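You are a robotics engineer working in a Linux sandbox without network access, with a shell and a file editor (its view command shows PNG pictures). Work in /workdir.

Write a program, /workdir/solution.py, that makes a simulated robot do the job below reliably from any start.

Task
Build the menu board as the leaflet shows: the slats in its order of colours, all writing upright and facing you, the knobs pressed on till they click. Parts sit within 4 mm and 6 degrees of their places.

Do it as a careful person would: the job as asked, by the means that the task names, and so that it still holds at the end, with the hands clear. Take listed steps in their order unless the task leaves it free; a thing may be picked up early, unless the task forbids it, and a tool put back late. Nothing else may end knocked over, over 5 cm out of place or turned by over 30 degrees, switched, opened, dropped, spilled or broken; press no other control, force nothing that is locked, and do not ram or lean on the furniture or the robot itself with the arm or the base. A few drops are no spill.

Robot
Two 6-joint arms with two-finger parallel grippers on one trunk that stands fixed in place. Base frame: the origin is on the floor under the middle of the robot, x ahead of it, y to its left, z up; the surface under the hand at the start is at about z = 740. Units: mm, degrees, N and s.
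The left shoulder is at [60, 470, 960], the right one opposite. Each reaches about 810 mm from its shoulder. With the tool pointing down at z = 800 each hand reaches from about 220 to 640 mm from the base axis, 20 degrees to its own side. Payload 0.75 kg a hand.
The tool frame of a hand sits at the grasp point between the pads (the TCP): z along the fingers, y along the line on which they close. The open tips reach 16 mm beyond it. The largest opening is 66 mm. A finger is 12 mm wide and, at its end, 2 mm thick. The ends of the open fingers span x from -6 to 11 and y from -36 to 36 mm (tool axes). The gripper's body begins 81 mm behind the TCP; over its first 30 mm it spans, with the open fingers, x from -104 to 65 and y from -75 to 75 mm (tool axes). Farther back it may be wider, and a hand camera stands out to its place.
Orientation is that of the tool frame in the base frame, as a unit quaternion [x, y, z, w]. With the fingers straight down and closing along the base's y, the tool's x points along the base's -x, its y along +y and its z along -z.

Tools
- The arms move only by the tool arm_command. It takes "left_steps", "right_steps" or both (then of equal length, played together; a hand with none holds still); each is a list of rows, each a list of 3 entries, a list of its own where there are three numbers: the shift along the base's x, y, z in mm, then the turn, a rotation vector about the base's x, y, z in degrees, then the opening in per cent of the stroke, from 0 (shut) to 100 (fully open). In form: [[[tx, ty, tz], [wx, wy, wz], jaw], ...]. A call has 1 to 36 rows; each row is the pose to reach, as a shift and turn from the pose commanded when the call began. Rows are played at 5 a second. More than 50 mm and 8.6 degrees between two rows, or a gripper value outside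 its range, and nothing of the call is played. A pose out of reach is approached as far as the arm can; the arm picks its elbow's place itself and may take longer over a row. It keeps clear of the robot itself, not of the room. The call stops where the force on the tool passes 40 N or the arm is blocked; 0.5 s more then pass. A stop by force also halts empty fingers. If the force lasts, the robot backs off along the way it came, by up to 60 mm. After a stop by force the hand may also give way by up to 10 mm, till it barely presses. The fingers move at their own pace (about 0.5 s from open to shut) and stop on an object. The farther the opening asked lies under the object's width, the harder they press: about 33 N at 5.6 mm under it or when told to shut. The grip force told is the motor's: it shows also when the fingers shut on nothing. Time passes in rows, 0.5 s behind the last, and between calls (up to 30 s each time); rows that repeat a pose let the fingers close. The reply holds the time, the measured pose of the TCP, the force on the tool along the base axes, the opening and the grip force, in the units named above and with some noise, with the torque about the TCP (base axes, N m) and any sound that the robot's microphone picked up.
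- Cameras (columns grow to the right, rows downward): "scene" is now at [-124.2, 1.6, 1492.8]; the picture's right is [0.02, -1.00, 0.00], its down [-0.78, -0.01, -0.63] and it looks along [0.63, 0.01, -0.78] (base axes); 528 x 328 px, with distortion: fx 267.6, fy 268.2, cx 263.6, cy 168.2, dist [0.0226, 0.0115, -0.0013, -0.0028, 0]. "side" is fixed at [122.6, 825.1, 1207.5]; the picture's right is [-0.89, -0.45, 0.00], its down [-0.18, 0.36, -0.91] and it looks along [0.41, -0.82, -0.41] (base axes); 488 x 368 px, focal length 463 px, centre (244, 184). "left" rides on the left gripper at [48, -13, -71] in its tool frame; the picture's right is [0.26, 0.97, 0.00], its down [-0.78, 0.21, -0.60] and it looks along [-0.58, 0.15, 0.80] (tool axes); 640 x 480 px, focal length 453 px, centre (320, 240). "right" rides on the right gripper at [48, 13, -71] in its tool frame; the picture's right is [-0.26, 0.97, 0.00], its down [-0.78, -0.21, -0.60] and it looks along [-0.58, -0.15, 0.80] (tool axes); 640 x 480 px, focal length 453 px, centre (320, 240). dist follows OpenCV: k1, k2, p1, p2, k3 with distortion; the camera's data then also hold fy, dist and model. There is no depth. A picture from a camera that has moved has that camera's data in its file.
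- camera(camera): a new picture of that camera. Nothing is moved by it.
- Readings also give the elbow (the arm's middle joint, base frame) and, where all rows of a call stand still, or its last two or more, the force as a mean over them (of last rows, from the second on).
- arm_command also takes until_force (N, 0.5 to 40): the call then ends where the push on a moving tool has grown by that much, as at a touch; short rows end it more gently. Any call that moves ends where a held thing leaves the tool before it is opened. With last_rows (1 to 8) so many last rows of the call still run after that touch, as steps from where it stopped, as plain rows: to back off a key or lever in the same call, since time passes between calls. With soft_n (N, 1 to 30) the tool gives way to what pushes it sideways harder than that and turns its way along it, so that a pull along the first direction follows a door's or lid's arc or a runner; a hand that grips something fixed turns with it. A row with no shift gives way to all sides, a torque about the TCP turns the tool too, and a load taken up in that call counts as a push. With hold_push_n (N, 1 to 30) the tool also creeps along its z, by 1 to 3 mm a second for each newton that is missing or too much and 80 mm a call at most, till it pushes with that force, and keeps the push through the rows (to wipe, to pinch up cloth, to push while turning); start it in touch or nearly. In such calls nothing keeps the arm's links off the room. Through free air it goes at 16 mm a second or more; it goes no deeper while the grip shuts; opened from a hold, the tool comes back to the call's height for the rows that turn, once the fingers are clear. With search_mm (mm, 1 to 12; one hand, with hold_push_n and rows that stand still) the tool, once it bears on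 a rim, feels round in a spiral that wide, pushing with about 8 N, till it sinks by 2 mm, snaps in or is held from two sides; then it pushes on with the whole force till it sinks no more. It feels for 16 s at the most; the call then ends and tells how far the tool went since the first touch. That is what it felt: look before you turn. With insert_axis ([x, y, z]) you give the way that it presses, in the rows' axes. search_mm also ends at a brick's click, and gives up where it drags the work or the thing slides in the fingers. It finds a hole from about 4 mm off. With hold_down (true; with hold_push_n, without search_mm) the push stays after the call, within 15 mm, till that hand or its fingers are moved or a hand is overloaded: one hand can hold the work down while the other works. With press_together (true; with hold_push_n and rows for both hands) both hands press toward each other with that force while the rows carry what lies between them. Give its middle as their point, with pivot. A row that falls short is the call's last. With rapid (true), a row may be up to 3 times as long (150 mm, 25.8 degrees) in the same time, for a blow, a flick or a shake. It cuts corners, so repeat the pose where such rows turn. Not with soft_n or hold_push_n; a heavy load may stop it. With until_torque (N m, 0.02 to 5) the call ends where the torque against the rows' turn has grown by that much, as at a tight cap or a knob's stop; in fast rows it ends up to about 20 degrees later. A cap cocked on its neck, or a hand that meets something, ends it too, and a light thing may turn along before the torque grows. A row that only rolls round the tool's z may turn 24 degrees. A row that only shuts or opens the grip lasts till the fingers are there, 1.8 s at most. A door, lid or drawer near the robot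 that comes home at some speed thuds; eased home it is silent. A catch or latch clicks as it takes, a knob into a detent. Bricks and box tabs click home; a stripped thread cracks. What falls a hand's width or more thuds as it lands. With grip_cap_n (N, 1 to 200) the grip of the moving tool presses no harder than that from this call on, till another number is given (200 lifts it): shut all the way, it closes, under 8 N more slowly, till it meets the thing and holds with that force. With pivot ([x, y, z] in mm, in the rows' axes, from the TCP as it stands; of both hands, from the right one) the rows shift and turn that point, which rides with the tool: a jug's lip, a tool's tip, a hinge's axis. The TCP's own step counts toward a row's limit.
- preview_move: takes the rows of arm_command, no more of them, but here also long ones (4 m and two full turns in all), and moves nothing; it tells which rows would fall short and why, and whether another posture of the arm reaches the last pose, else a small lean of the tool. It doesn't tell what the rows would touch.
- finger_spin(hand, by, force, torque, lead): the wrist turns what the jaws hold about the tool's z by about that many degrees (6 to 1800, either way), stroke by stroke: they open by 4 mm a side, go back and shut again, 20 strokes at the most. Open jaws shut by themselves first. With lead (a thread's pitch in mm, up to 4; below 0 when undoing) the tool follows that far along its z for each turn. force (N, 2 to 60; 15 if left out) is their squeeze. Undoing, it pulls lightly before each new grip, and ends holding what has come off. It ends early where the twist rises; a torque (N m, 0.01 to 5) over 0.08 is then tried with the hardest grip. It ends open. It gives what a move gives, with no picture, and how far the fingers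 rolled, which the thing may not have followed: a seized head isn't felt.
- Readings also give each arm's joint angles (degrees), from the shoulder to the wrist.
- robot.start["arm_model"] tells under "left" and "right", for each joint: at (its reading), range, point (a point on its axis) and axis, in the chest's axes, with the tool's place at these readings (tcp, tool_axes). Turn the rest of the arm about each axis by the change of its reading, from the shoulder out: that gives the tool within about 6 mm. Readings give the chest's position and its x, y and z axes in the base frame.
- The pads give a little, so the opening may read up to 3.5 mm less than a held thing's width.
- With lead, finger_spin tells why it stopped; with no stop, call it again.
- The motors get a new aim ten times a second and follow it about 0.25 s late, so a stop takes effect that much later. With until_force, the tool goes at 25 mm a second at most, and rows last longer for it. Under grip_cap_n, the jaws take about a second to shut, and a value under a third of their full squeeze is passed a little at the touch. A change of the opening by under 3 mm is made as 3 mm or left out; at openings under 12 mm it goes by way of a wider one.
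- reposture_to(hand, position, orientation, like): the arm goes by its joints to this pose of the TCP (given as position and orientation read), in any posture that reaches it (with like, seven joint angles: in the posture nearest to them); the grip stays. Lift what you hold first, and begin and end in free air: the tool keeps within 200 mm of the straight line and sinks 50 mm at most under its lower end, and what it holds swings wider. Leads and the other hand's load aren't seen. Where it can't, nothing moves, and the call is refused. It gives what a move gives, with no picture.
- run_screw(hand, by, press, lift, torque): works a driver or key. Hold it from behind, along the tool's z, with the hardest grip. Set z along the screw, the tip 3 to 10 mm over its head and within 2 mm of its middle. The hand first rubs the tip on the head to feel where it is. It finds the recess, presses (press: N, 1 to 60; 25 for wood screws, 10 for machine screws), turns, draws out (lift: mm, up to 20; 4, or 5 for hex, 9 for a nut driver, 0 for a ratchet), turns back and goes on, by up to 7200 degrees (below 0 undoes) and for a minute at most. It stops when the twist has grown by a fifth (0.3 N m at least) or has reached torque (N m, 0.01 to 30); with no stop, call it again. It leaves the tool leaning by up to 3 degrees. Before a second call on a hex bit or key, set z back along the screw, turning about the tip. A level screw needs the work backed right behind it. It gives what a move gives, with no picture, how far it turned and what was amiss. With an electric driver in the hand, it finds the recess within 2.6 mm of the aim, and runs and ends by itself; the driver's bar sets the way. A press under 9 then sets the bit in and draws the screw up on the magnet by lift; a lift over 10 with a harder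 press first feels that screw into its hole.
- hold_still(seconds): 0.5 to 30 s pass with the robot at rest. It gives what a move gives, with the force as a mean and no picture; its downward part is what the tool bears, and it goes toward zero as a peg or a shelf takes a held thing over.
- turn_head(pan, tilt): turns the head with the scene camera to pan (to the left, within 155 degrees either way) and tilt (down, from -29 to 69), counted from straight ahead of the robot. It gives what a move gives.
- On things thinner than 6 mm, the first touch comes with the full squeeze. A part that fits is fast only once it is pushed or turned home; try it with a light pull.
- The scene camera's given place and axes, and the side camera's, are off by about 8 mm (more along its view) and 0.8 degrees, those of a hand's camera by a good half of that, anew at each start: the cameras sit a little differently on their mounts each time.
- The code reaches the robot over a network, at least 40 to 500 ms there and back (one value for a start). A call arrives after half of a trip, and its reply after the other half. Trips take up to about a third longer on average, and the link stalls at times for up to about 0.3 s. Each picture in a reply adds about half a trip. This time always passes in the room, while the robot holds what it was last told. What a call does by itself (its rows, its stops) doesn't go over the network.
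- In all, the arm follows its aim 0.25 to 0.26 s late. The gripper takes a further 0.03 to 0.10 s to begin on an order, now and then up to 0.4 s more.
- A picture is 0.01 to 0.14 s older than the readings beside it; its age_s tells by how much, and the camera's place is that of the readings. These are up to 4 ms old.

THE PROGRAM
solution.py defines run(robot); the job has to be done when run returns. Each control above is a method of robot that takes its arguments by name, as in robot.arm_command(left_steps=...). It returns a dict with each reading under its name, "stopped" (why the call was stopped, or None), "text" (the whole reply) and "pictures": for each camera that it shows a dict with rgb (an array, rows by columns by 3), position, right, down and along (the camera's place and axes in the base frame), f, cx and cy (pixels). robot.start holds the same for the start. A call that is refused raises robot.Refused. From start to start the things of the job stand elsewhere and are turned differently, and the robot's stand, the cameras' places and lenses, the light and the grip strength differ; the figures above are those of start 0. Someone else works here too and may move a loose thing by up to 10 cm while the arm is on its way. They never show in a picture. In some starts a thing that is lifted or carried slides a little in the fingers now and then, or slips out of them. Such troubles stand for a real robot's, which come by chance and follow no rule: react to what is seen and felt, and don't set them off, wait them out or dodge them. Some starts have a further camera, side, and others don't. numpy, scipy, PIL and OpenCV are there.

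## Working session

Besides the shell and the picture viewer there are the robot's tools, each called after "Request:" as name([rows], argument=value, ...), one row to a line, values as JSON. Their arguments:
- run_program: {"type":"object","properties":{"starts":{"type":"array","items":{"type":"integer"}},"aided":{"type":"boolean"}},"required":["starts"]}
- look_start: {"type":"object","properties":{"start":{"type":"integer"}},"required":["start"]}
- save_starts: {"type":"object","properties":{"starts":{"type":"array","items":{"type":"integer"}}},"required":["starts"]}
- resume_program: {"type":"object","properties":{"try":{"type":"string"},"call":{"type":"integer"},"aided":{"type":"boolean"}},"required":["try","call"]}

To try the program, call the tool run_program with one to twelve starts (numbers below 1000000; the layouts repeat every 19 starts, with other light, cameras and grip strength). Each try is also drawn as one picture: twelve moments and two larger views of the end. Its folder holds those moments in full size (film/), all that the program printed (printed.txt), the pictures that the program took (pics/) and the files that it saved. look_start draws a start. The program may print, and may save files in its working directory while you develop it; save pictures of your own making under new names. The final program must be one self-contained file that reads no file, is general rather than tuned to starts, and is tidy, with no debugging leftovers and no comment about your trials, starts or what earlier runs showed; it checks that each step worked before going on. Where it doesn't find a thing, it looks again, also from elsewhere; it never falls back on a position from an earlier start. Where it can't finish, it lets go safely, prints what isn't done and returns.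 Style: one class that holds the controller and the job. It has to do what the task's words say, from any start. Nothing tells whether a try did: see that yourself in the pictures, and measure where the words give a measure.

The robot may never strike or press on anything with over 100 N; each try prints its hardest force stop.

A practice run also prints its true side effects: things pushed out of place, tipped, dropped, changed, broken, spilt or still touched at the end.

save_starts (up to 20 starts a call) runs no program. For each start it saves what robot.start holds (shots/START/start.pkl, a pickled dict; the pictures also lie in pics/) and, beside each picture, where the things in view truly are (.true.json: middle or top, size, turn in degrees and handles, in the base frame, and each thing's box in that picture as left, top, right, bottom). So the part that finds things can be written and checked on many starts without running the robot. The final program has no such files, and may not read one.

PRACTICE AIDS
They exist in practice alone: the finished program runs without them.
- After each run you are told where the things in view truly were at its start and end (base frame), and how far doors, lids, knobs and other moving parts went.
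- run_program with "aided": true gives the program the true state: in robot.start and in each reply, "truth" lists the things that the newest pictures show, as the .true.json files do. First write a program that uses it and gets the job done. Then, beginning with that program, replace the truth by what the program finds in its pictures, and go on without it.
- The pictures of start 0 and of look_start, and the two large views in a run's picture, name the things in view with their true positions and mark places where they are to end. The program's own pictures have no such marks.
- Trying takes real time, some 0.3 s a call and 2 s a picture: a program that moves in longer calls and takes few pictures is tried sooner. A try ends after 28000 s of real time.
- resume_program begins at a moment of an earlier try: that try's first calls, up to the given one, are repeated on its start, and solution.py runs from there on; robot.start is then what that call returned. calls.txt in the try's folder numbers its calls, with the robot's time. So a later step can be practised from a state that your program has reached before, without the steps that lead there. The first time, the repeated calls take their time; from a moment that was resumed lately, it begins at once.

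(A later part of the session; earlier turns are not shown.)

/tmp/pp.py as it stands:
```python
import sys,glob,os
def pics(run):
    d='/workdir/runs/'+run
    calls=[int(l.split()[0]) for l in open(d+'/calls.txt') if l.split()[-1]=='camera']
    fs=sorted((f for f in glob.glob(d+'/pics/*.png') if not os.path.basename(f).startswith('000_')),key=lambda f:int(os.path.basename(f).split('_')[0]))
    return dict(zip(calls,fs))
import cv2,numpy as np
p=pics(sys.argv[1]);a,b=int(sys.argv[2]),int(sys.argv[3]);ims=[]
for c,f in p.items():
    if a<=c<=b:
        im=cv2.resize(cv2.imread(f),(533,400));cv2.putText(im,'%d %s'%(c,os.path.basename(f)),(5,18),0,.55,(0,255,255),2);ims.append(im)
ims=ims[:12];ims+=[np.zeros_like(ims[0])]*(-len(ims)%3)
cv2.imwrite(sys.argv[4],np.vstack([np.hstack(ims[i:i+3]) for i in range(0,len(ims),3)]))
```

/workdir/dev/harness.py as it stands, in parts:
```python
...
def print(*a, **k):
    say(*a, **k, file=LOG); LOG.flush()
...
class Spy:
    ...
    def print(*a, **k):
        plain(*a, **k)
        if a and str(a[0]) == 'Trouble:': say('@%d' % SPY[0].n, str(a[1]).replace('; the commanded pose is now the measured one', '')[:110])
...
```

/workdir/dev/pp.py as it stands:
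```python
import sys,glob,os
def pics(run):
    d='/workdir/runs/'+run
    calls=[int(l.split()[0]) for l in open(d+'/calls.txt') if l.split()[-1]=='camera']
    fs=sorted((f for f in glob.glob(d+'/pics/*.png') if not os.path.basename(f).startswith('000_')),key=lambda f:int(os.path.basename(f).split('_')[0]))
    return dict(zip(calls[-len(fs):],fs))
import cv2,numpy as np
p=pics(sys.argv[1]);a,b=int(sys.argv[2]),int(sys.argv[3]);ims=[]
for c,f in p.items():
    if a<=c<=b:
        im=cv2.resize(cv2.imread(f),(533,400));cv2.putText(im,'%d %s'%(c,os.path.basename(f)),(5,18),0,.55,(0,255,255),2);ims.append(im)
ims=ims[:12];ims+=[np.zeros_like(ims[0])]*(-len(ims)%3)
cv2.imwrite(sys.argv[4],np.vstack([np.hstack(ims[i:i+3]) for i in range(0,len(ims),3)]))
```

View /workdir/dev/b.png

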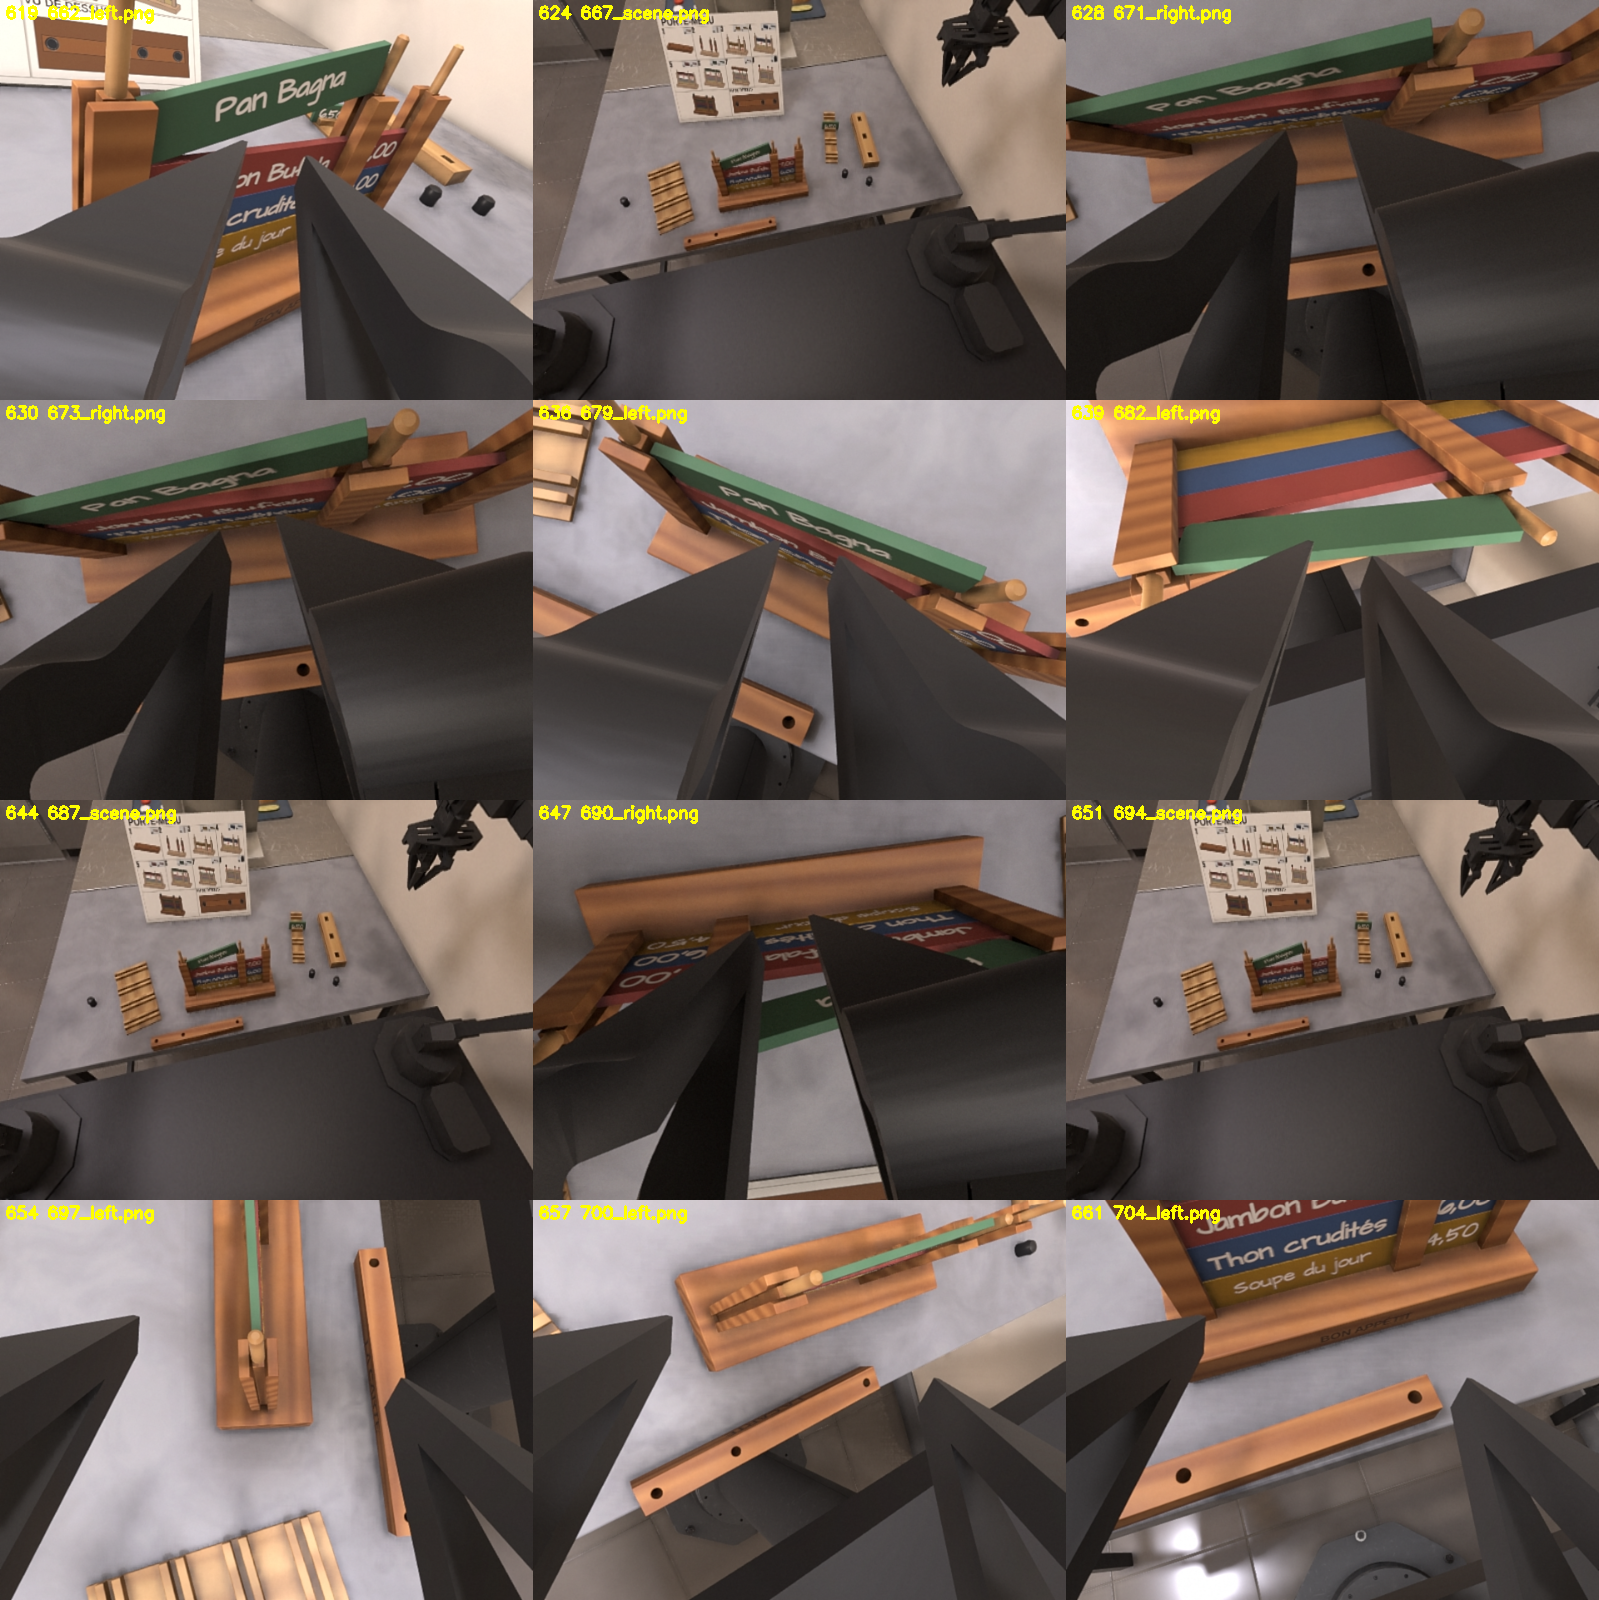

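```bash
cd /workdir; cat src/b_est.py
```

```text
class MenuBoard:
    """The controller and the job."""

    def __init__(self, robot):
        self.robot = robot
        self.reading, self.heard = robot.start, ""
        self.x, self.P = np.zeros(0), np.zeros((0, 0))
        self.things, self.greys = [], {"scene": [], "left": [], "right": []}
        self.random = np.random.default_rng(0)
        self.scene = self.node("scene", None, np.eye(4), spread((6, 6, 12), 0.8))
        self.left, self.right = self.hands = [self.make_hand(name) for name in ("left", "right")]
        self.make_things()
        self.order = self.front = None
        self.fitted, self.pressed, self.shifted, self.setbacks = [], {}, collections.Counter(), 0

    # ------------------------------------------------------------ estimates

    def node(self, kind, parent, pose, sigma, **more):
        """A frame that rides on `parent`, with its own errors among the filter's unknowns."""
        n = len(self.x)
        self.x, self.P = np.pad(self.x, (0, len(sigma))), np.pad(self.P, (0, len(sigma)))
        node = Record(kind=kind, parent=parent, pose=pose, slot=slice(n, len(self.x)), **more)
        self.loosen(node, sigma)
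        return node

    def make_hand(self, name):
        shoulder = np.add(self.reading["chest position"], self.reading["arm_model"][name]["point"][1])
        hand = Record(name=name, shoulder=frame(shoulder), side=1 if name == "right" else -1, load=None, plan=None, visited=[], jaw=100.0)
        hand.base = self.node("base", None, hand.shoulder, spread(5, (0.5, 0.5, 0.1)))
        joint_errors = np.r_[np.array([1.2, 1.2, 1.5, 3, 3, 3, 0.1, 2, 2, 4, 4, 1]) * DEG, 1.5, 1.5]
        hand.arm = self.node("arm", hand.base, None, joint_errors, hand=hand)
        hand.tool = self.node("tool", hand.arm, np.eye(4), self.WANDER, solids=[], hand=hand)
        mount = inv(self.read_pose(hand)) @ camera_frame(self.reading["pictures"][name])
        hand.camera = self.node("camera", hand.tool, mount, spread((4.5, 4.5, 7), 0.5))
        hand.command, hand.way = self.read_pose(hand), np.zeros(6)
        hand.drag = np.array([[0, -0.3, -0.5, 0, 0, 0], [0.25, 0.6, 0.45, 0.12, 0.1, 0.3], [0, -1, -0.3, -0.5, -0.5, 0]]).T * DEG
        hand.drag_doubt = np.array([np.diag(np.square([0.6, 0.12, 1.0]))] * 6)
        hand.q, hand.gap = self.read_joints(hand), self.reading[name + "_finger_gap"]
        return hand

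    WANDER = spread(0.6, 0.13)

    def loosen(self, node, sigma, about=None):
        """Adds doubt along and about the node's own axes, or those of the frame `about` in the room."""
        A = np.diag(sigma) if about is None else adjoint(inv(self.where(node)) @ about) * sigma
        self.P[node.slot, node.slot] += A @ A.T

    def attach(self, thing, parent, pose, sigma):
        """From now on the thing rides on `parent` (None: the room) at `pose`."""
        thing.parent, thing.pose = parent, pose
        self.x[thing.slot] = self.P[thing.slot] = self.P[:, thing.slot] = 0
        self.loosen(thing, sigma)

    def turn_round(self, thing, flip):
        """The thing is taken to be turned by `flip`, a half turn about one of its own axes or none."""
        signs, slot = np.tile(np.diag(flip)[:3].round(), 2), thing.slot
        thing.pose = thing.pose @ flip
        self.x[slot] *= signs
        self.P[slot] *= signs[:, None]
        self.P[:, slot] *= signs

    def add(self, kind, parent, pose, sigma, paint=None):
        return self.node(kind, parent, pose, sigma, solids=shape(kind, paint), paint=paint, sure=False, fallen=False, read=True)

    def locate(self, node, x):
        """The node's frame in the room, and its twist per unknown."""
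        if node is None:
            return np.eye(4), np.zeros((6, len(x)))
        T, J = self.locate(node.parent, x)
        error = x[node.slot]
        if node.kind == "arm":
            q = node.hand.q[None]
            levers = weight_levers(q + error[:6])[0]
            tool, points, axes = (value[0] for value in forward(q + error[:6] + error[6:12] * levers, error[12:]))
            twists = np.c_[np.cross(points, axes), axes]
            lengths = np.c_[np.diff(points[1:4], axis=0) / FOREARM, np.zeros((2, 3))]
            J[:, node.slot] = adjoint(T) @ np.vstack([twists, twists * levers[:, None], lengths]).T
            return T @ tool, J
        T = T @ node.pose
        J[:, node.slot] = adjoint(T @ frame(error[:3]))
        return T @ frame(error[:3], rot(error[3:])), J

    def where(self, node):
        return self.locate(node, self.x)[0]

    def read_pose(self, hand):
        return frame(self.reading[hand.name + "_position"], Rotation.from_quat(self.reading[hand.name + "_orientation"]).as_matrix())

    def read_joints(self, hand):
        return inverse(inv(hand.shoulder) @ self.read_pose(hand)[None])[0]

    def moved_to(self, hand, q):
        """Takes new joint readings. What the arm's model leaves unexplained fades with the way gone."""
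        keep = np.exp(-0.02 - np.linalg.norm((q - hand.q) / (np.array([15, 15, 15, 40, 40, 40]) * DEG)))
        slot = hand.tool.slot
        self.x[slot] *= keep
        self.P[slot] *= keep
        self.P[:, slot] *= keep
        self.loosen(hand.tool, self.WANDER * np.sqrt(1 - keep ** 2))
        hand.q = q

    # ------------------------------------------------------------ seeing

    def picture(self, hand=None):
        """A new picture from a hand's camera or, with no hand, from the head's."""
        name = hand.name if hand else "scene"
        if hand:
            self.take_reading(self.robot.hold_still(seconds=0.5))
            hand.tool.solids = finger_shapes(hand.gap)
        data = self.robot.camera(camera=name)["pictures"][name]
        if not hand:
            self.scene.pose = camera_frame(data)
        camera = hand.camera if hand else self.scene
        view = Record(hand=hand, camera=camera, T=self.where(camera), size=data["rgb"].shape[1::-1], rgb=data["rgb"].astype(np.float32),
                      f=np.array([data["f"], data.get("fy", data["f"])]), centre=np.array([data["cx"], data["cy"]]) - 0.5, dist=data.get("dist"),
                      spacing=6 if hand else 2.5, fingers=[hand.tool] if hand else [], matched={}, slid=set())
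        self.greys[name].append(colour_cast(view))
        view.maps = paint_maps(view.rgb, np.median([grey for grey in self.greys[name] if np.isfinite(grey).all()] or [(0, 0)], axis=0))
        return view

    def expected_edges(self, view, things, x):
        """The outline points that these things should show, each in its thing's frame."""
        view.T = self.locate(view.camera, x)[0]
        everything = self.things + view.fingers
        frames = [self.locate(thing, x)[0] for thing in everything]
        placed = [(body, T) for thing, T in zip(everything, frames) for body in thing.solids]
        owners = np.array([k for k, thing in enumerate(everything) for _ in thing.solids], int)
        wanted = np.array([things.index(thing) if thing in things else -1 for thing in everything], int)
        edges = outline(view, placed, view.spacing)
        owner = owners[edges.solid]
        edges.owner = wanted[owner]
        edges.local = np.einsum("nj,nji->ni", edges.points - np.array(frames)[owner, :3, 3], np.array(frames)[owner, :3, :3])
        return some(edges, (edges.owner >= 0) & ~self.hidden_by_robot(view, edges.points))

    def hidden_by_robot(self, view, points, beyond=150):
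        balls = [self.arm_balls(hand, hand.q[None])[0] for hand in self.hands if hand is not view.hand]
        eye = view.T[:3, 3]
        stand = cast(eye, points - eye, [(self.STAND, np.eye(4))])[0] < 1
        return stand | behind_balls(eye, points, np.vstack(balls) + (0, 0, 0, 2.5), beyond)

    def predict(self, view, things, edges, x):
        """The outline points' pixels, and how they move per unknown, (n, 2, unknowns)."""
        view.T, camera = self.locate(view.camera, x)
        px, motion = np.zeros((len(edges.owner), 2)), np.zeros((len(edges.owner), 2, len(x)))
        for k in np.unique(edges.owner):
            T, J = self.locate(things[k], x)
            points = apply(T, edges.local[edges.owner == k])
            px[edges.owner == k], motion[edges.owner == k] = project(view, points)[0], pixel_motion(view, points) @ (J - camera)
        return px, motion

    def line_up(self, view, things, edges):
        """A first guess for the unknowns: the best contrast on a grid along the three most doubtful directions."""
        edges = some(edges, slice(None, None, len(edges.owner) // 120 + 1))
        px, motion = self.predict(view, things, edges, self.x)
        A = np.einsum("ni,nij->nj", edges.normal, motion)
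        power, modes = np.linalg.eigh(A @ self.P @ A.T)
        directions = self.P @ A.T @ modes[:, -3:] / np.sqrt(np.maximum(power[-3:], 1e-9))
        pixels = np.sqrt(np.maximum(power[-3:], 0) / len(A))
        step = max(view.spacing / 2, np.prod(6 * pixels + 1) ** (1 / 3) / 32)
        trials = np.array(list(itertools.product(*(np.linspace(-3, 3, 2 * int(3 * p / step) + 1) * (3 * p > step) for p in pixels))))
        trials = trials[(trials ** 2).sum(1) < 14]
        moved = px.astype(np.float32) + (trials @ (motion @ directions).reshape(-1, 3).T).reshape(len(trials), -1, 2).astype(np.float32)
        score = contrast(view, edges, moved, 1.2 * step).mean(1) - 0.004 * (trials ** 2).sum(1)
        return self.x + directions @ trials[score.argmax()]

    def match(self, view, things):
        """Fits the things' outlines to the picture, and learns from those that then lie on their edges."""
        edges = self.expected_edges(view, things, self.x)
        if len(edges.owner) < 10:
            return
        x, trusted = self.line_up(view, things, edges), np.ones(len(things), bool)
        for stage, reach in enumerate((12, 9, 6, 4, 3, 3, 3)):
            if stage in (0, 3):
                edges = self.expected_edges(view, things, x)
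                if len(edges.owner) < 10:
                    return
            px, motion = self.predict(view, things, edges, x)
            A = np.einsum("ni,nij->nj", edges.normal, motion)
            noise = np.hypot(0.4, 0.15 * view.f[0] / edges.depth)
            reach = max(3, reach * view.spacing / 6)
            offset = edge_offsets(view, edges, px, np.minimum(reach, 3 + 3 * np.sqrt(((A @ self.P) * A).sum(1))))
            count = np.bincount(edges.owner, minlength=len(things))
            if stage == 5:
                hit = np.abs(offset) < 0.3 + 2 * noise
                along = motion[np.arange(len(A)), :, np.array([thing.slot.start for thing in things])[edges.owner]]
                ends = np.abs((along * edges.normal).sum(1)) > 0.6 * np.linalg.norm(along, axis=1)
                good, slid = np.bincount(edges.owner, hit, len(things)), np.bincount(edges.owner, ends * (0.3 - hit), len(things)) > 2
                trusted = (good >= 10) & (good >= 0.6 * count) & ~slid  # a thing moved along itself still fits with its long edges
                view.slid = view.slid.difference(things).union(itertools.compress(things, slid))
                view.matched.update({thing: (good[k], count[k], trusted[k]) for k, thing in enumerate(things)})
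            use = ~np.isnan(offset) & trusted[edges.owner]
            A, share, scale = A[use], np.minimum(1, 30 / count[edges.owner[use]]), np.maximum(noise[use], (reach - 2) / 3)
            target = offset[use] + A @ (x - self.x)
            for _ in range(3):
                weight = share / scale ** 2 / (1 + ((target - A @ (x - self.x)) / (1.5 * scale)) ** 2)
                P = np.linalg.solve(np.eye(len(x)) + self.P @ (A.T * weight) @ A, self.P)
                x = self.x + P @ (A.T @ (weight * target))
        self.x, self.P = x, (P + P.T) / 2
        view.T = self.where(view.camera)

    def saw(self, view, thing):
        return view.matched.get(thing, (0, 0, False))[2]

    def study(self, view):
        """Matches all things in the picture together, then singly those that didn't fit."""
        self.match(view, self.things)
        for thing in self.things:
            if view.matched.get(thing, (0, 11))[1] > 10 and not self.saw(view, thing):
                self.match(view, [thing])
        return view
```

```bash
cd /workdir; cat src/c_find.py
```

```text
    # ------------------------------------------------------------ finding

    def make_things(self):
        """Everything that the job needs. A thing joins self.things when it has been found."""
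        def loose(kind):
            return self.add(kind, None, frame(TABLE * Z) @ turn(Z, -np.pi / 2) @ standing(kind), spread(0, 0), TINTED)
        self.leaflet, self.foot, self.rail = (loose(kind) for kind in ("leaflet", "foot", "rail"))
        self.knobs = [loose("knob") for _ in HOLES]
        self.racks = {kind: loose(kind + " rack") for kind in ("dish", "post", "price")}
        self.posts = [self.add("post", self.racks["post"], frame((0, y, 99)), spread((1, 1, 0.1), (0.3, 0.3, 1.5))) for y in (-80, 0, 80)]
        self.slats = [self.add(kind, self.racks[kind], frame((0, y, 21)), spread((2, 0.7, 0.2), (0.7, 0.1, 0.5)), TINTED)
                      for kind in ("dish", "price") for y in SLOTS]
        self.parts = [*self.posts, *self.slats, self.rail, *self.knobs]
        self.unsearched = np.ones(len(self.PATCHES))

    def wanted(self):
        """The things on the table that the rest of the job needs."""
        racks = [rack for rack in self.racks.values() if len(self.group(rack)) > 1]
        return [self.leaflet] * (not self.order) + [thing for thing in (*racks, self.foot, *self.parts) if thing.parent is None]

    def group(self, thing):
        """The thing and what it holds."""
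        return [thing] + [part for part in self.parts if part.parent is thing]

    def forget(self, thing):
        for member in self.group(thing):
            self.things.remove(member)
            member.sure = False

    def placed(self, things):
        return [(body, T) for thing, T in zip(things, map(self.where, things)) for body in thing.solids]

    def shown(self, view, points, reach=1.0, beyond=150):
        """Which points lie in the picture with nothing before them."""
        eye, shown = view.T[:3, 3], in_picture(view, *project(view, points))
        shown[shown] = cast(eye, points[shown] - eye, self.placed(self.things + view.fingers))[0] > reach
        shown[shown] = ~self.hidden_by_robot(view, points[shown], beyond)
        return shown

    def find(self, thing, view, spots):
        """Searches the picture for a thing that stands on one of these spots."""
        group, rest, small = self.group(thing), standing(thing.kind), thing.kind == "knob"
        placed = [(body, rest @ inv(self.where(thing)) @ T) for body, T in self.placed(group)]
        spots = spots[self.shown(view, spots + rest[:3, 3])]
        if len(spots):
            widened = cv2.dilate(view.maps[DARK if small else TINTED], np.ones((3 if small else int(3 * view.spacing),) * 2))
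            paint = pixels_at(view, widened, spots + rest[:3, 3])
            spots = spots[paint - (np.quantile(paint, 0.3) if small else 0) > 0.6]
        if not len(spots):
            return False
        swing = {"knob": 0, "leaflet": 30, "foot": 90, "rail": 90}.get(thing.kind, 60)
        turns = heading(self.where(thing)) + np.arange(-swing, swing + 1, 6) * DEG
        scores, guesses = scan(view, placed, spots, turns, 6), [(0, None)]
        for _ in range(7):
            i, k = np.unravel_index(scores.argmax(), scores.shape)
            near, fine = spots[i] + grid(range(-8, 9, 2), range(-8, 9, 2), 0), turns[k] + np.arange(-4.5, -4 if small else 5, 1.5) * DEG
            score = scan(view, placed, near, fine, 2.5)
            T = frame(near[score.max(1).argmax()], rot(fine[score.max(0).argmax()] * Z))
            if self.shown(view, apply(T @ rest, [0 * Z]), 1.01).all():
                guesses.append((score.max(), T))
            scores[np.linalg.norm(spots - spots[i], axis=1) < 25] = -1
        score, T = max(guesses, key=lambda guess: guess[0])
        print("GUESS", thing.kind, np.sort(np.round([g[0] for g in guesses], 2))[::-1][:4], score and T[:2, 3], score and round(heading(T) / DEG))
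        if score < (0.88 if small else 0.35 if thing is self.foot and self.fitted else 0.55):
            return False
        self.attach(thing, None, T @ rest, spread(0, 0))
        self.loosen(thing, spread((60, 60, 0.1), (0.05, 0.05, 0.1 if small else 12)), T)
        if thing is self.leaflet:
            self.loosen(thing, spread((0, 0, 3), (2, 0.3, 0)))
        self.things += group
        edges = self.expected_edges(view, group, self.x)
        A = np.einsum("ni,nij->nj", edges.normal, self.predict(view, group, edges, self.x)[1])
        self.P = np.linalg.solve(np.eye(len(self.x)) + self.P @ A.T @ A * (view.spacing * len(A) + 1) ** -1 * 8, self.P)
        return True

    def tell_ends(self, thing, view):
        """Turns the estimate of the foot or the rail round if its middle hole shows on the other side."""
        T, top = self.where(thing), STANDS[thing.kind] + 0.1
        spots = [apply(T, grid((x - 2, x, x + 2), (-2, 0, 2), top)) for x in (HOLES[1], -HOLES[1])]
        if self.saw(view, thing) and self.shown(view, np.vstack(spots), 0.995).all():
            here, there = (pixels_at(view, view.maps[DARK], points).mean() for points in spots)
            if there > here + 0.4:
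                self.turn_round(thing, turn(Z, np.pi))
            return abs(there - here) > 0.4
        return False

    def colours_at(self, view, patches):
        """The slats' four colours in the order that best explains four patches of points, and its lead over the next best."""
        strength = np.array([pixels_at(view, view.maps, points).sum(1) / max(len(points), 5) for points in patches])
        second, best = sorted((strength[range(4), order].sum(), order) for order in itertools.permutations(COLOURS))[-2:]
        return best[1], best[0] - second[0]

    def tell_colours(self, rack, view):
        slats = self.group(rack)[1:]
        patches = [apply(self.where(slat), np.linspace(-0.9, 0.9, 15)[:, None] * slat.solids[0].half * X + 14 * Z) for slat in slats]
        order, lead = self.colours_at(view, [points[self.shown(view, points, 0.97)] for points in patches])
        print("COLOURS", order, round(lead, 2))
        for thing, paint in zip([rack] + slats, (WOOD, *order)) if lead > 0.8 else ():
            thing.paint, thing.solids = paint, shape(thing.kind, paint)
        return lead > 0.8

    def read_leaflet(self, view):
        bands = [apply(self.where(self.leaflet), band) for band in BANDS]
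        order, lead = self.colours_at(view, [points[self.shown(view, points, 0.98)] for points in bands])
        print("ORDER", order, round(lead, 2))
        self.order = order if lead > 0.7 else None
        return lead > 0.7

    def confirm(self, thing, view):
        """Whether a hand's picture bears a find out, and shows what else has to be known of it."""
        if thing.kind == "post rack":
            for member in self.group(thing):
                member.sure = member.sure or self.saw(view, member)
            return all(member.sure for member in self.group(thing)[1:])
        if thing in self.posts:
            return self.tell_attitude(thing, view)
        if not self.saw(view, thing):
            return False
        if thing is self.leaflet:
            return self.read_leaflet(view)
        if thing.kind in ("foot", "rail") and len(self.group(thing)) == 1:
            return self.tell_ends(thing, view)
        if thing in self.slats:
            return self.read_slat(thing, view) is not None
        return thing.kind not in ("dish rack", "price rack") or thing.paint == WOOD or self.tell_colours(thing, view)

    def landmarks(self, thing):
        """The points of a thing that a good view shows."""
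        if thing is self.leaflet:
            return apply(self.where(thing), [*BANDS[0][::5], *BANDS[3][::5], (-90, -1, 0), (0, -1, 0), (90, -1, 0)])
        points = corners_of(thing.solids)[slice(None) if thing.fallen else slice(1, None, 2)]
        return apply(self.where(thing), np.vstack([points, [(x, 0, points[0, 2]) for x in (-45, 45)]]) if thing.kind in ("foot", "rail") else points)

    def view_of(self, points, distance, hands=None, margin=25, low=40, facing=0 * Z):
        """Brings a free hand's camera to where it sees the points, and studies its picture. Unless the hand is named, the other one parks."""
        for hand in hands or sorted(self.hands, key=lambda hand: (bool(hand.load), np.linalg.norm(hand.shoulder[:3, 3] - points.mean(0)))):
            if not hands:
                self.park(self.other(hand))
            for q in itertools.chain.from_iterable(self.viewpoints(hand, points, distance * k, margin, low, facing)[:2] for k in (1, 1.4, 1.9)):
                try:
                    path = self.route(hand, q, margin)
                except Failed:
                    continue
                self.follow(hand, path[(len(path) - 1) % 3::3])
                hand.visited.append(q)
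                view = self.picture(hand)
                if len(hand.visited) < 3:
                    self.match(view, view.fingers)
                return self.study(view)
        return self.study(self.picture())

    def take_in(self, view):
        """Looks in a picture for all that is missing, and confirms earlier finds."""
        for thing in self.wanted():
            if thing not in self.things and not thing.fallen and self.find(thing, view, self.SPOTS) and view.hand:
                self.match(view, self.group(thing))
            if thing in self.things and view.hand and not thing.sure:
                thing.sure = self.confirm(thing, view)
        self.unsearched[self.shown(view, self.PATCHES)] *= 0.05 if view.hand else 0.2

    SPOTS, PATCHES = grid(range(170, 880, 6), range(-590, 560, 6)), grid(range(200, 720, 20), range(-560, 520, 20), TABLE + 13)

    def take_stock(self):
        """Looks on, from elsewhere each time, till every loose thing has been found and confirmed; a lost one first near where it was."""
        misses = collections.Counter()
        for _ in range(30):
            doubtful = next((thing for thing in self.wanted() if thing in self.things and not thing.sure), None)
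            fallen = next((thing for thing in self.wanted() if thing not in self.things and thing.fallen), None)
            if doubtful:
                view = self.view_of(self.landmarks(doubtful), 170 if doubtful.kind == "knob" else 280)
                self.take_in(view)
                misses[doubtful] += 1
                if not doubtful.sure and misses[doubtful] % (1 if doubtful.kind == "knob" else 3) == 0:
                    self.forget(doubtful)
                    self.take_in(view)
            elif fallen:
                self.find_fallen(fallen)
            elif all(thing.sure for thing in self.wanted()):
                return
            else:
                near = cdist(self.PATCHES, self.PATCHES) < 110
                likely = cdist(self.PATCHES, [self.where(thing)[:3, 3] for thing in self.wanted() if not thing.sure]).min(1) < 120
                weight = self.unsearched * (self.room_at(self.PATCHES, self.things) > 8) * np.where(likely, 300, 1)
                chosen = near[(near @ weight).argmax()]
                self.unsearched[chosen] *= 0.6
                self.take_in(self.view_of(self.PATCHES[chosen & (weight >= weight[chosen].mean())], 300, low=55))
        raise Failed("not found: " + ", ".join(thing.kind for thing in self.wanted() if not thing.sure))

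    def review(self):
        """Checks from the head that things are still where they were, and finds those that aren't."""
        view = self.look()
        for thing in self.wanted():
            good, count, _ = np.sum([view.matched.get(member, (0, 0, 0)) for member in self.group(thing)], axis=0)
            if thing in self.things and count > (5 if thing in self.knobs else 20) and good < 0.3 * count:
                print("   GONE", thing.kind, good, count)
                self.forget(thing)
        self.unsearched[:] = 1
        self.take_in(view)
        self.take_stock()

    def survey(self):
        """Finds everything from the head, then views it with each hand from several sides, which also calibrates the arms."""
        for hand in self.hands:
            self.take_command(hand)
            self.match(self.picture(hand), [hand.tool])
        for hand in self.hands:
            self.park(hand)
        self.take_in(self.picture())
        for hand in self.hands:
            self.park(self.other(hand))
            for k in range(6):
                large = [thing for thing in (*self.racks.values(), self.foot, self.rail) if thing in self.things]
                large.sort(key=lambda thing: hand.side * self.where(thing)[1, 3])
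                points = self.landmarks(large[k % min(len(large), 3)]) if large else self.PATCHES[self.PATCHES[:, 1] * hand.side < 0]
                self.take_in(self.view_of(points, 350 if k < 2 else 260, [hand], 30, 55 if k < 2 else 45))
        self.take_stock()
        for kind in ("price", "dish"):
            self.note_writing(self.group(self.racks[kind])[1:])
        self.front = min(apply(self.where(thing), corners_of(thing.solids))[:, 0].min() for thing in self.things)  # the table reaches at least this near
```

```bash
cd /workdir; for s in 71 72 73 74 75 76 77 78 79 80; do echo $s $(ls -lt --time-style=+%H:%M runs/049_start$s/pics | sed -n '2p;$p' | awk '{print $6}') $(stat -c %y runs/049_start$s/film.png | cut -c12-16) $(grep -n reposture runs/049_start$s/calls.txt | awk '{printf "%s ", $1}' | sed 's/[0-9]*://g'); done
```

```text
71 00:00 00:00 00:00 1 4
72 00:00 00:00 00:00 1 4
73 00:00 00:00 00:00 1 4 552 554 664 665 672 673 675 676 680 681 683 684 688 689
74 00:00 00:00 00:00 1 4
75 00:00 00:00 00:00 1 4
76 00:00 00:00 00:00 1 4 115 116 134 137 151 154 169 172 186 189 204 207 221 224 240
77 00:00 00:00 00:00 1 4 513 514 527 528 543 544 558 559 574 575 588 589
78 00:00 00:00 00:00 1 4 584 585 601 602 620 621 640 641 707 708 790 791 854 855 915 916 981 982 1042 1043 1102 1103 1162 1163
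79 00:00 00:00 00:00 1 4 374 376
80 00:00 00:00 00:00 1 4 170 171
```

```bash
cd /workdir; awk '$1>=495 && $1<=612 {printf "%s:%s ",$1,substr($4,1,3)}' runs/049_start77/calls.txt; python3 dev/pp.py 049_start77 500 606 dev/a.png; awk '$1>=265 && $1<=410 {printf "%s:%s ",$1,substr($4,1,3)}' runs/049_start79/calls.txt
```

```text
495:cam 496:arm 497:arm 498:arm 499:hol 500:cam 501:cam 502:arm 503:arm 504:arm 505:hol 506:cam 507:arm 508:hol 509:cam 510:arm 511:arm 512:arm 513:rep 514:rep 515:arm 516:cam 517:cam 518:arm 519:arm 520:hol 521:cam 522:arm 523:hol 524:cam 525:arm 526:arm 527:rep 528:rep 529:arm 530:arm 531:cam 532:cam 533:arm 534:arm 535:hol 536:cam 537:arm 538:hol 539:cam 540:arm 541:arm 542:arm 543:rep 544:rep 545:arm 546:cam 547:cam 548:arm 549:arm 550:hol 551:cam 552:arm 553:hol 554:cam 555:arm 556:arm 557:arm 558:rep 559:rep 560:arm 561:arm 562:cam 563:cam 564:arm 565:arm 566:hol 567:cam 568:arm 569:hol 570:cam 571:arm 572:arm 573:arm 574:rep 575:rep 576:arm 577:cam 578:cam 579:arm 580:arm 581:hol 582:cam 583:arm 584:hol 585:cam 586:arm 587:arm 588:rep 589:rep 590:arm 591:arm 592:cam 593:cam 594:arm 595:arm 596:hol 597:cam 598:arm 599:hol 600:cam 601:arm 602:arm 603:arm 604:arm 605:hol 606:cam 607:arm 608:hol 609:cam 610:arm 611:hol 612:cam 265:arm 266:arm 267:arm 268:arm 269:arm 270:arm 271:arm 272:arm 273:hol 274:cam 275:arm 276:hol 277:cam 278:arm 279:arm 280:arm 281:arm 282:arm 283:arm 284:arm 285:arm 286:arm 287:arm 288:arm 289:arm 290:hol 291:cam 292:arm 293:hol 294:cam 295:arm 296:arm 297:arm 298:arm 299:arm 300:arm 301:arm 302:arm 303:arm 304:arm 305:arm 306:hol 307:cam 308:arm 309:hol 310:cam 311:arm 312:arm 313:arm 314:arm 315:arm 316:arm 317:arm 318:arm 319:arm 320:arm 321:hol 322:cam 323:arm 324:hol 325:cam 326:arm 327:arm 328:arm 329:arm 330:arm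 331:arm 332:arm 333:arm 334:arm 335:arm 336:hol 337:cam 338:arm 339:hol 340:cam 341:arm 342:arm 343:arm 344:arm 345:arm 346:arm 347:arm 348:arm 349:arm 350:arm 351:arm 352:arm 353:arm 354:arm 355:arm 356:hol 357:cam 358:arm 359:hol 360:cam 361:arm 362:arm 363:arm 364:arm 365:arm 366:arm 367:arm 368:arm 369:arm 370:arm 371:arm 372:hol 373:cam 374:rep 375:arm 376:rep 377:arm 378:cam 379:arm 380:hol 381:cam 382:arm 383:arm 384:hol 385:cam 386:arm 387:hol 388:cam 389:arm 390:arm 391:arm 392:arm 393:arm 394:arm 395:arm 396:arm 397:hol 398:cam 399:arm 400:arm 401:arm 402:hol 403:cam 404:cam 405:arm 406:arm 407:arm 408:hol 409:cam 410:arm 
```

View /workdir/dev/a.png

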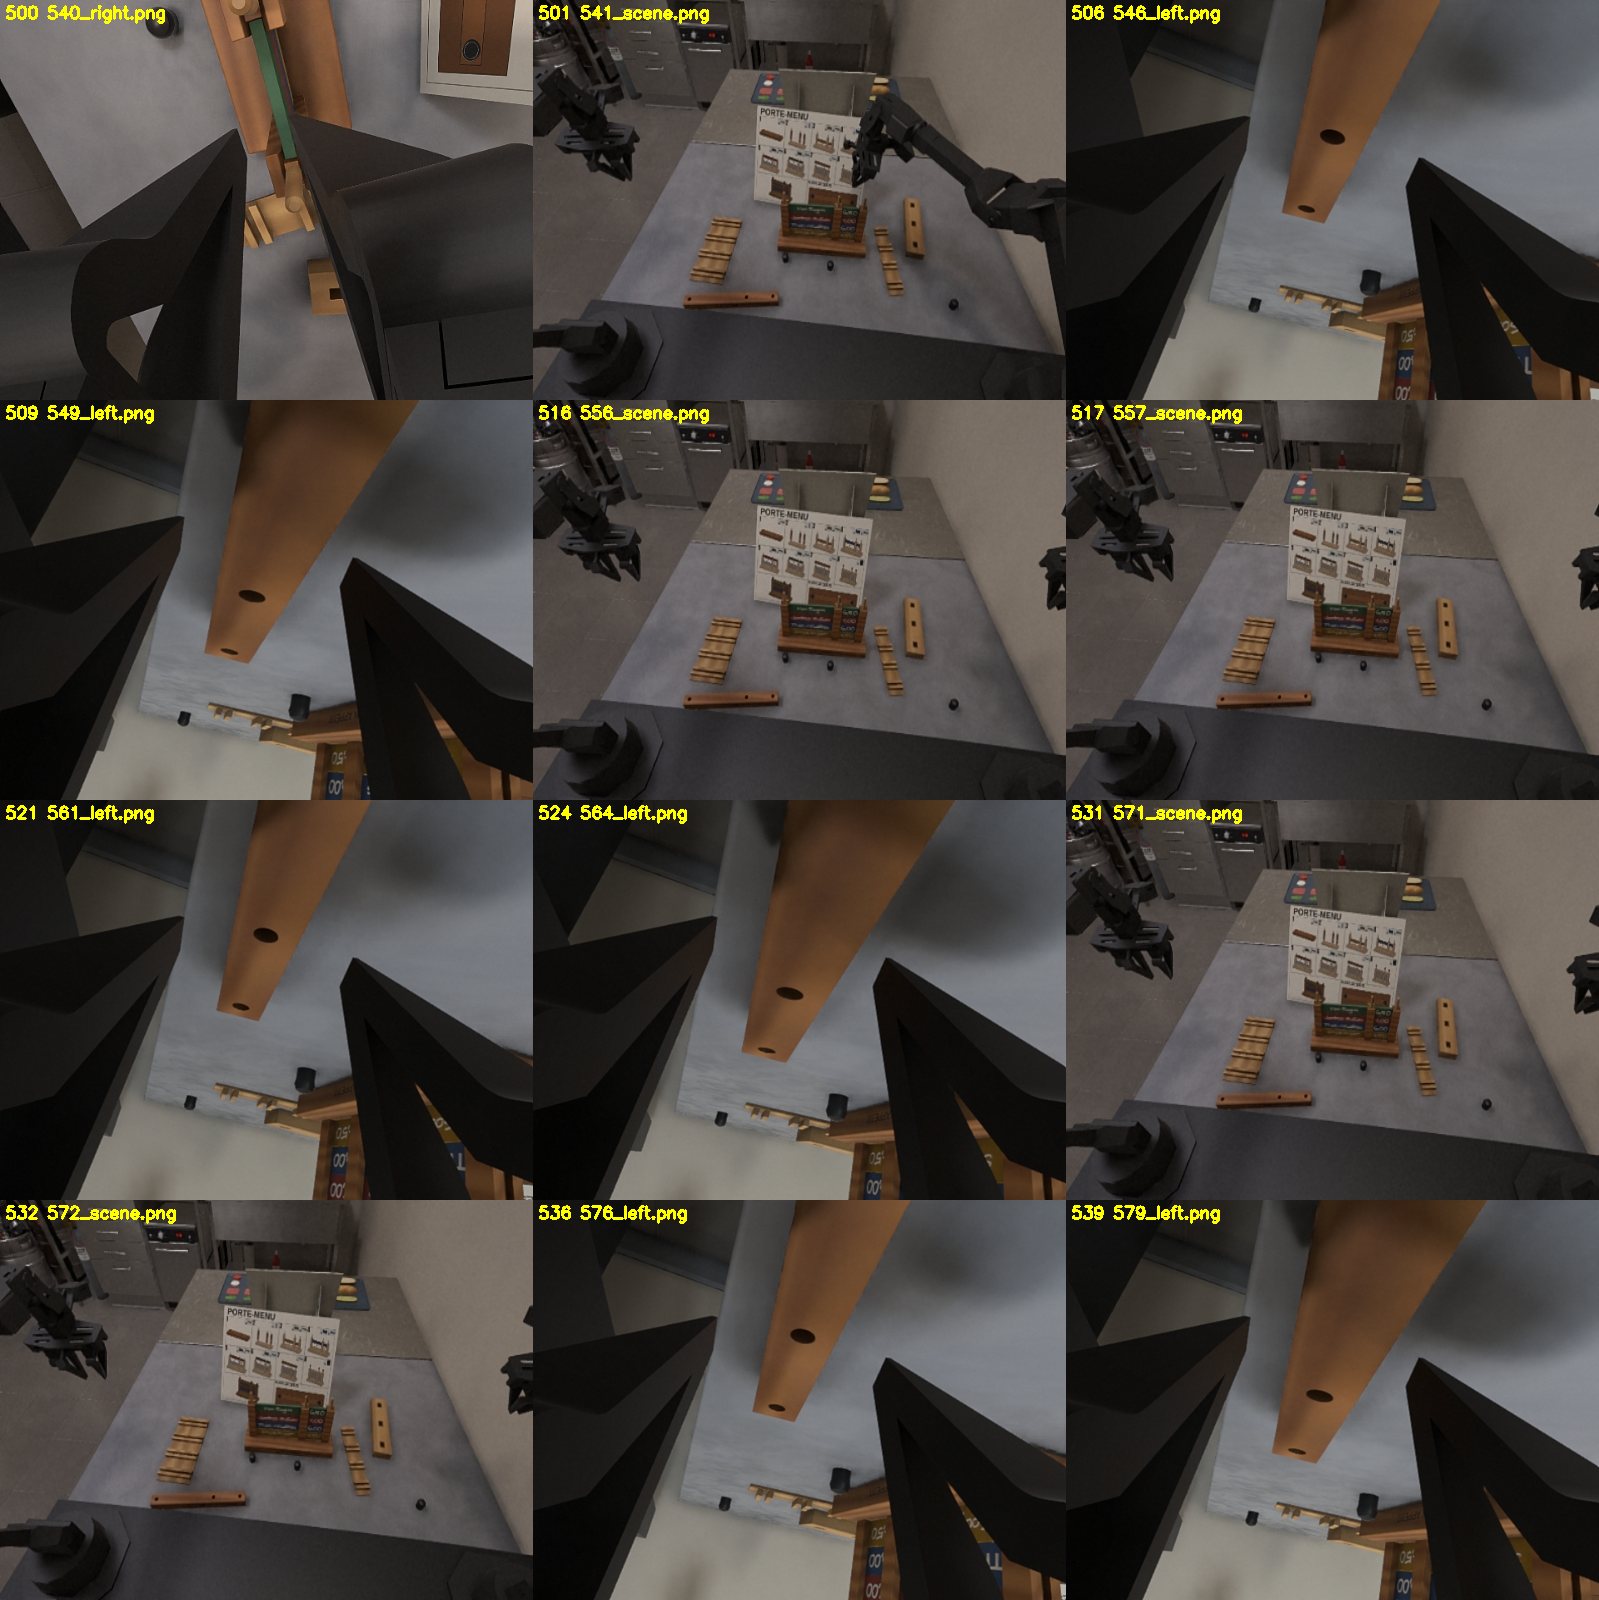

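```bash
cd /workdir; python3 dev/pp.py 049_start79 245 403 dev/b.png; python3 - <<'E'
import sys;sys.argv=['','049_start79','0','0','/tmp/x.png']
src=open('/workdir/dev/pp.py').read().split('import cv2')[0];exec(src)
import cv2,numpy as np
p=pics('049_start79');ks=[k for k in p if 240<k<405];print(ks)
ims=[]
for c in [ks[0],ks[1],ks[2],ks[3],ks[4],ks[5],385,388,398]:
    im=cv2.resize(cv2.imread(p[c]),(600,450));cv2.putText(im,'%d'%c,(5,18),0,.55,(0,255,255),2);ims.append(im)
cv2.imwrite('/workdir/dev/b.png',np.vstack([np.hstack(ims[i:i+3]) for i in range(0,9,3)]))
E
```

```text
[243, 244, 248, 251, 257, 260, 263, 274, 277, 291, 294, 307, 310, 322, 325, 337, 340, 357, 360, 373, 378, 381, 385, 388, 398, 403, 404]
```

View /workdir/dev/b.png

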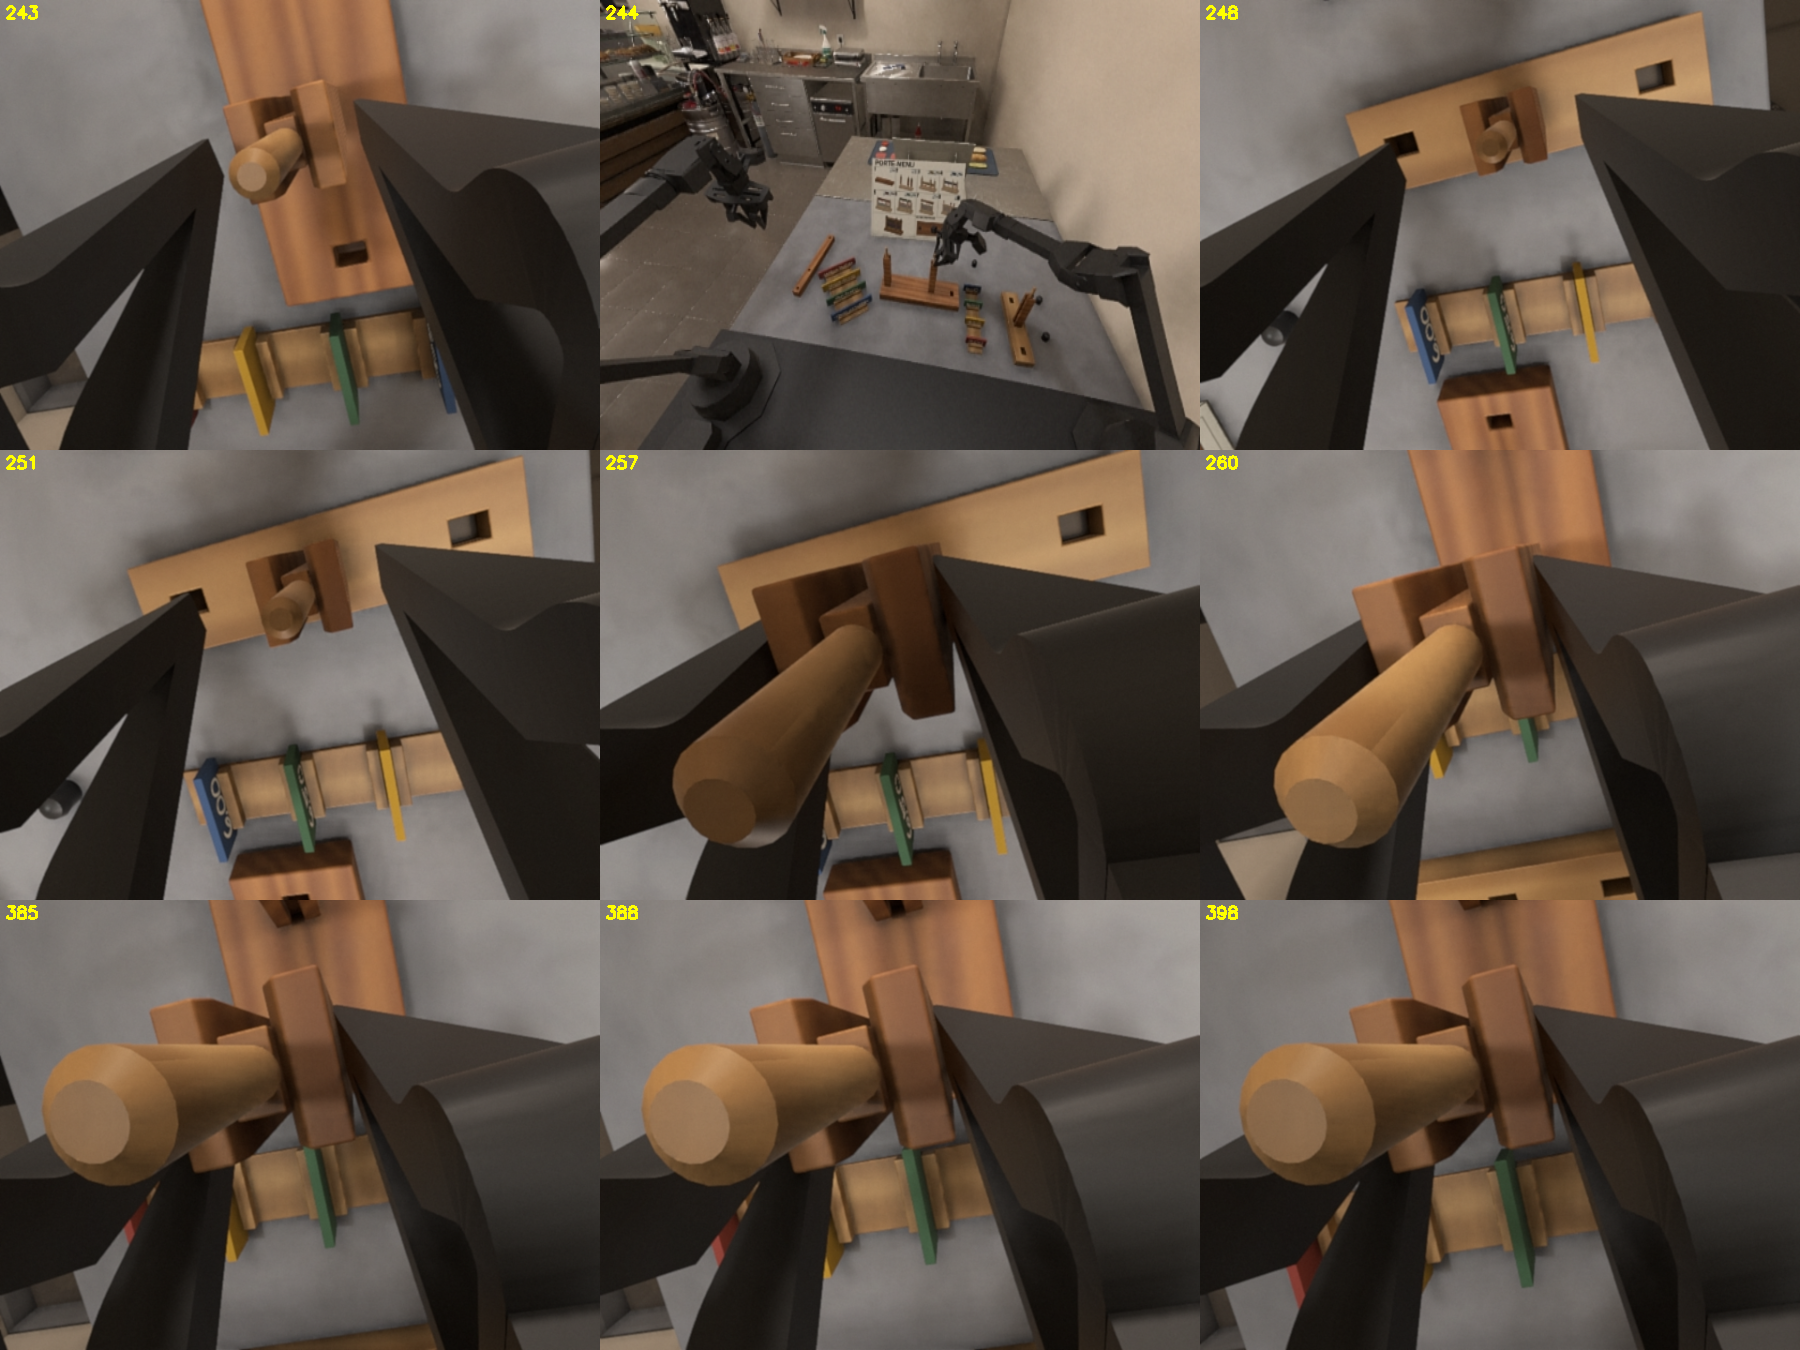

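Request:
save_starts(starts=[73,76,78,79])

```text
shots/73: start.pkl, pics/000_scene.true.json, pics/000_right.true.json, pics/000_left.true.json, pics/000_side.true.json
shots/76: start.pkl, pics/000_scene.true.json, pics/000_right.true.json, pics/000_left.true.json, pics/000_side.true.json
shots/78: start.pkl, pics/000_scene.true.json, pics/000_right.true.json, pics/000_left.true.json, pics/000_side.true.json
shots/79: start.pkl, pics/000_scene.true.json, pics/000_right.true.json, pics/000_left.true.json, pics/000_side.true.json
```

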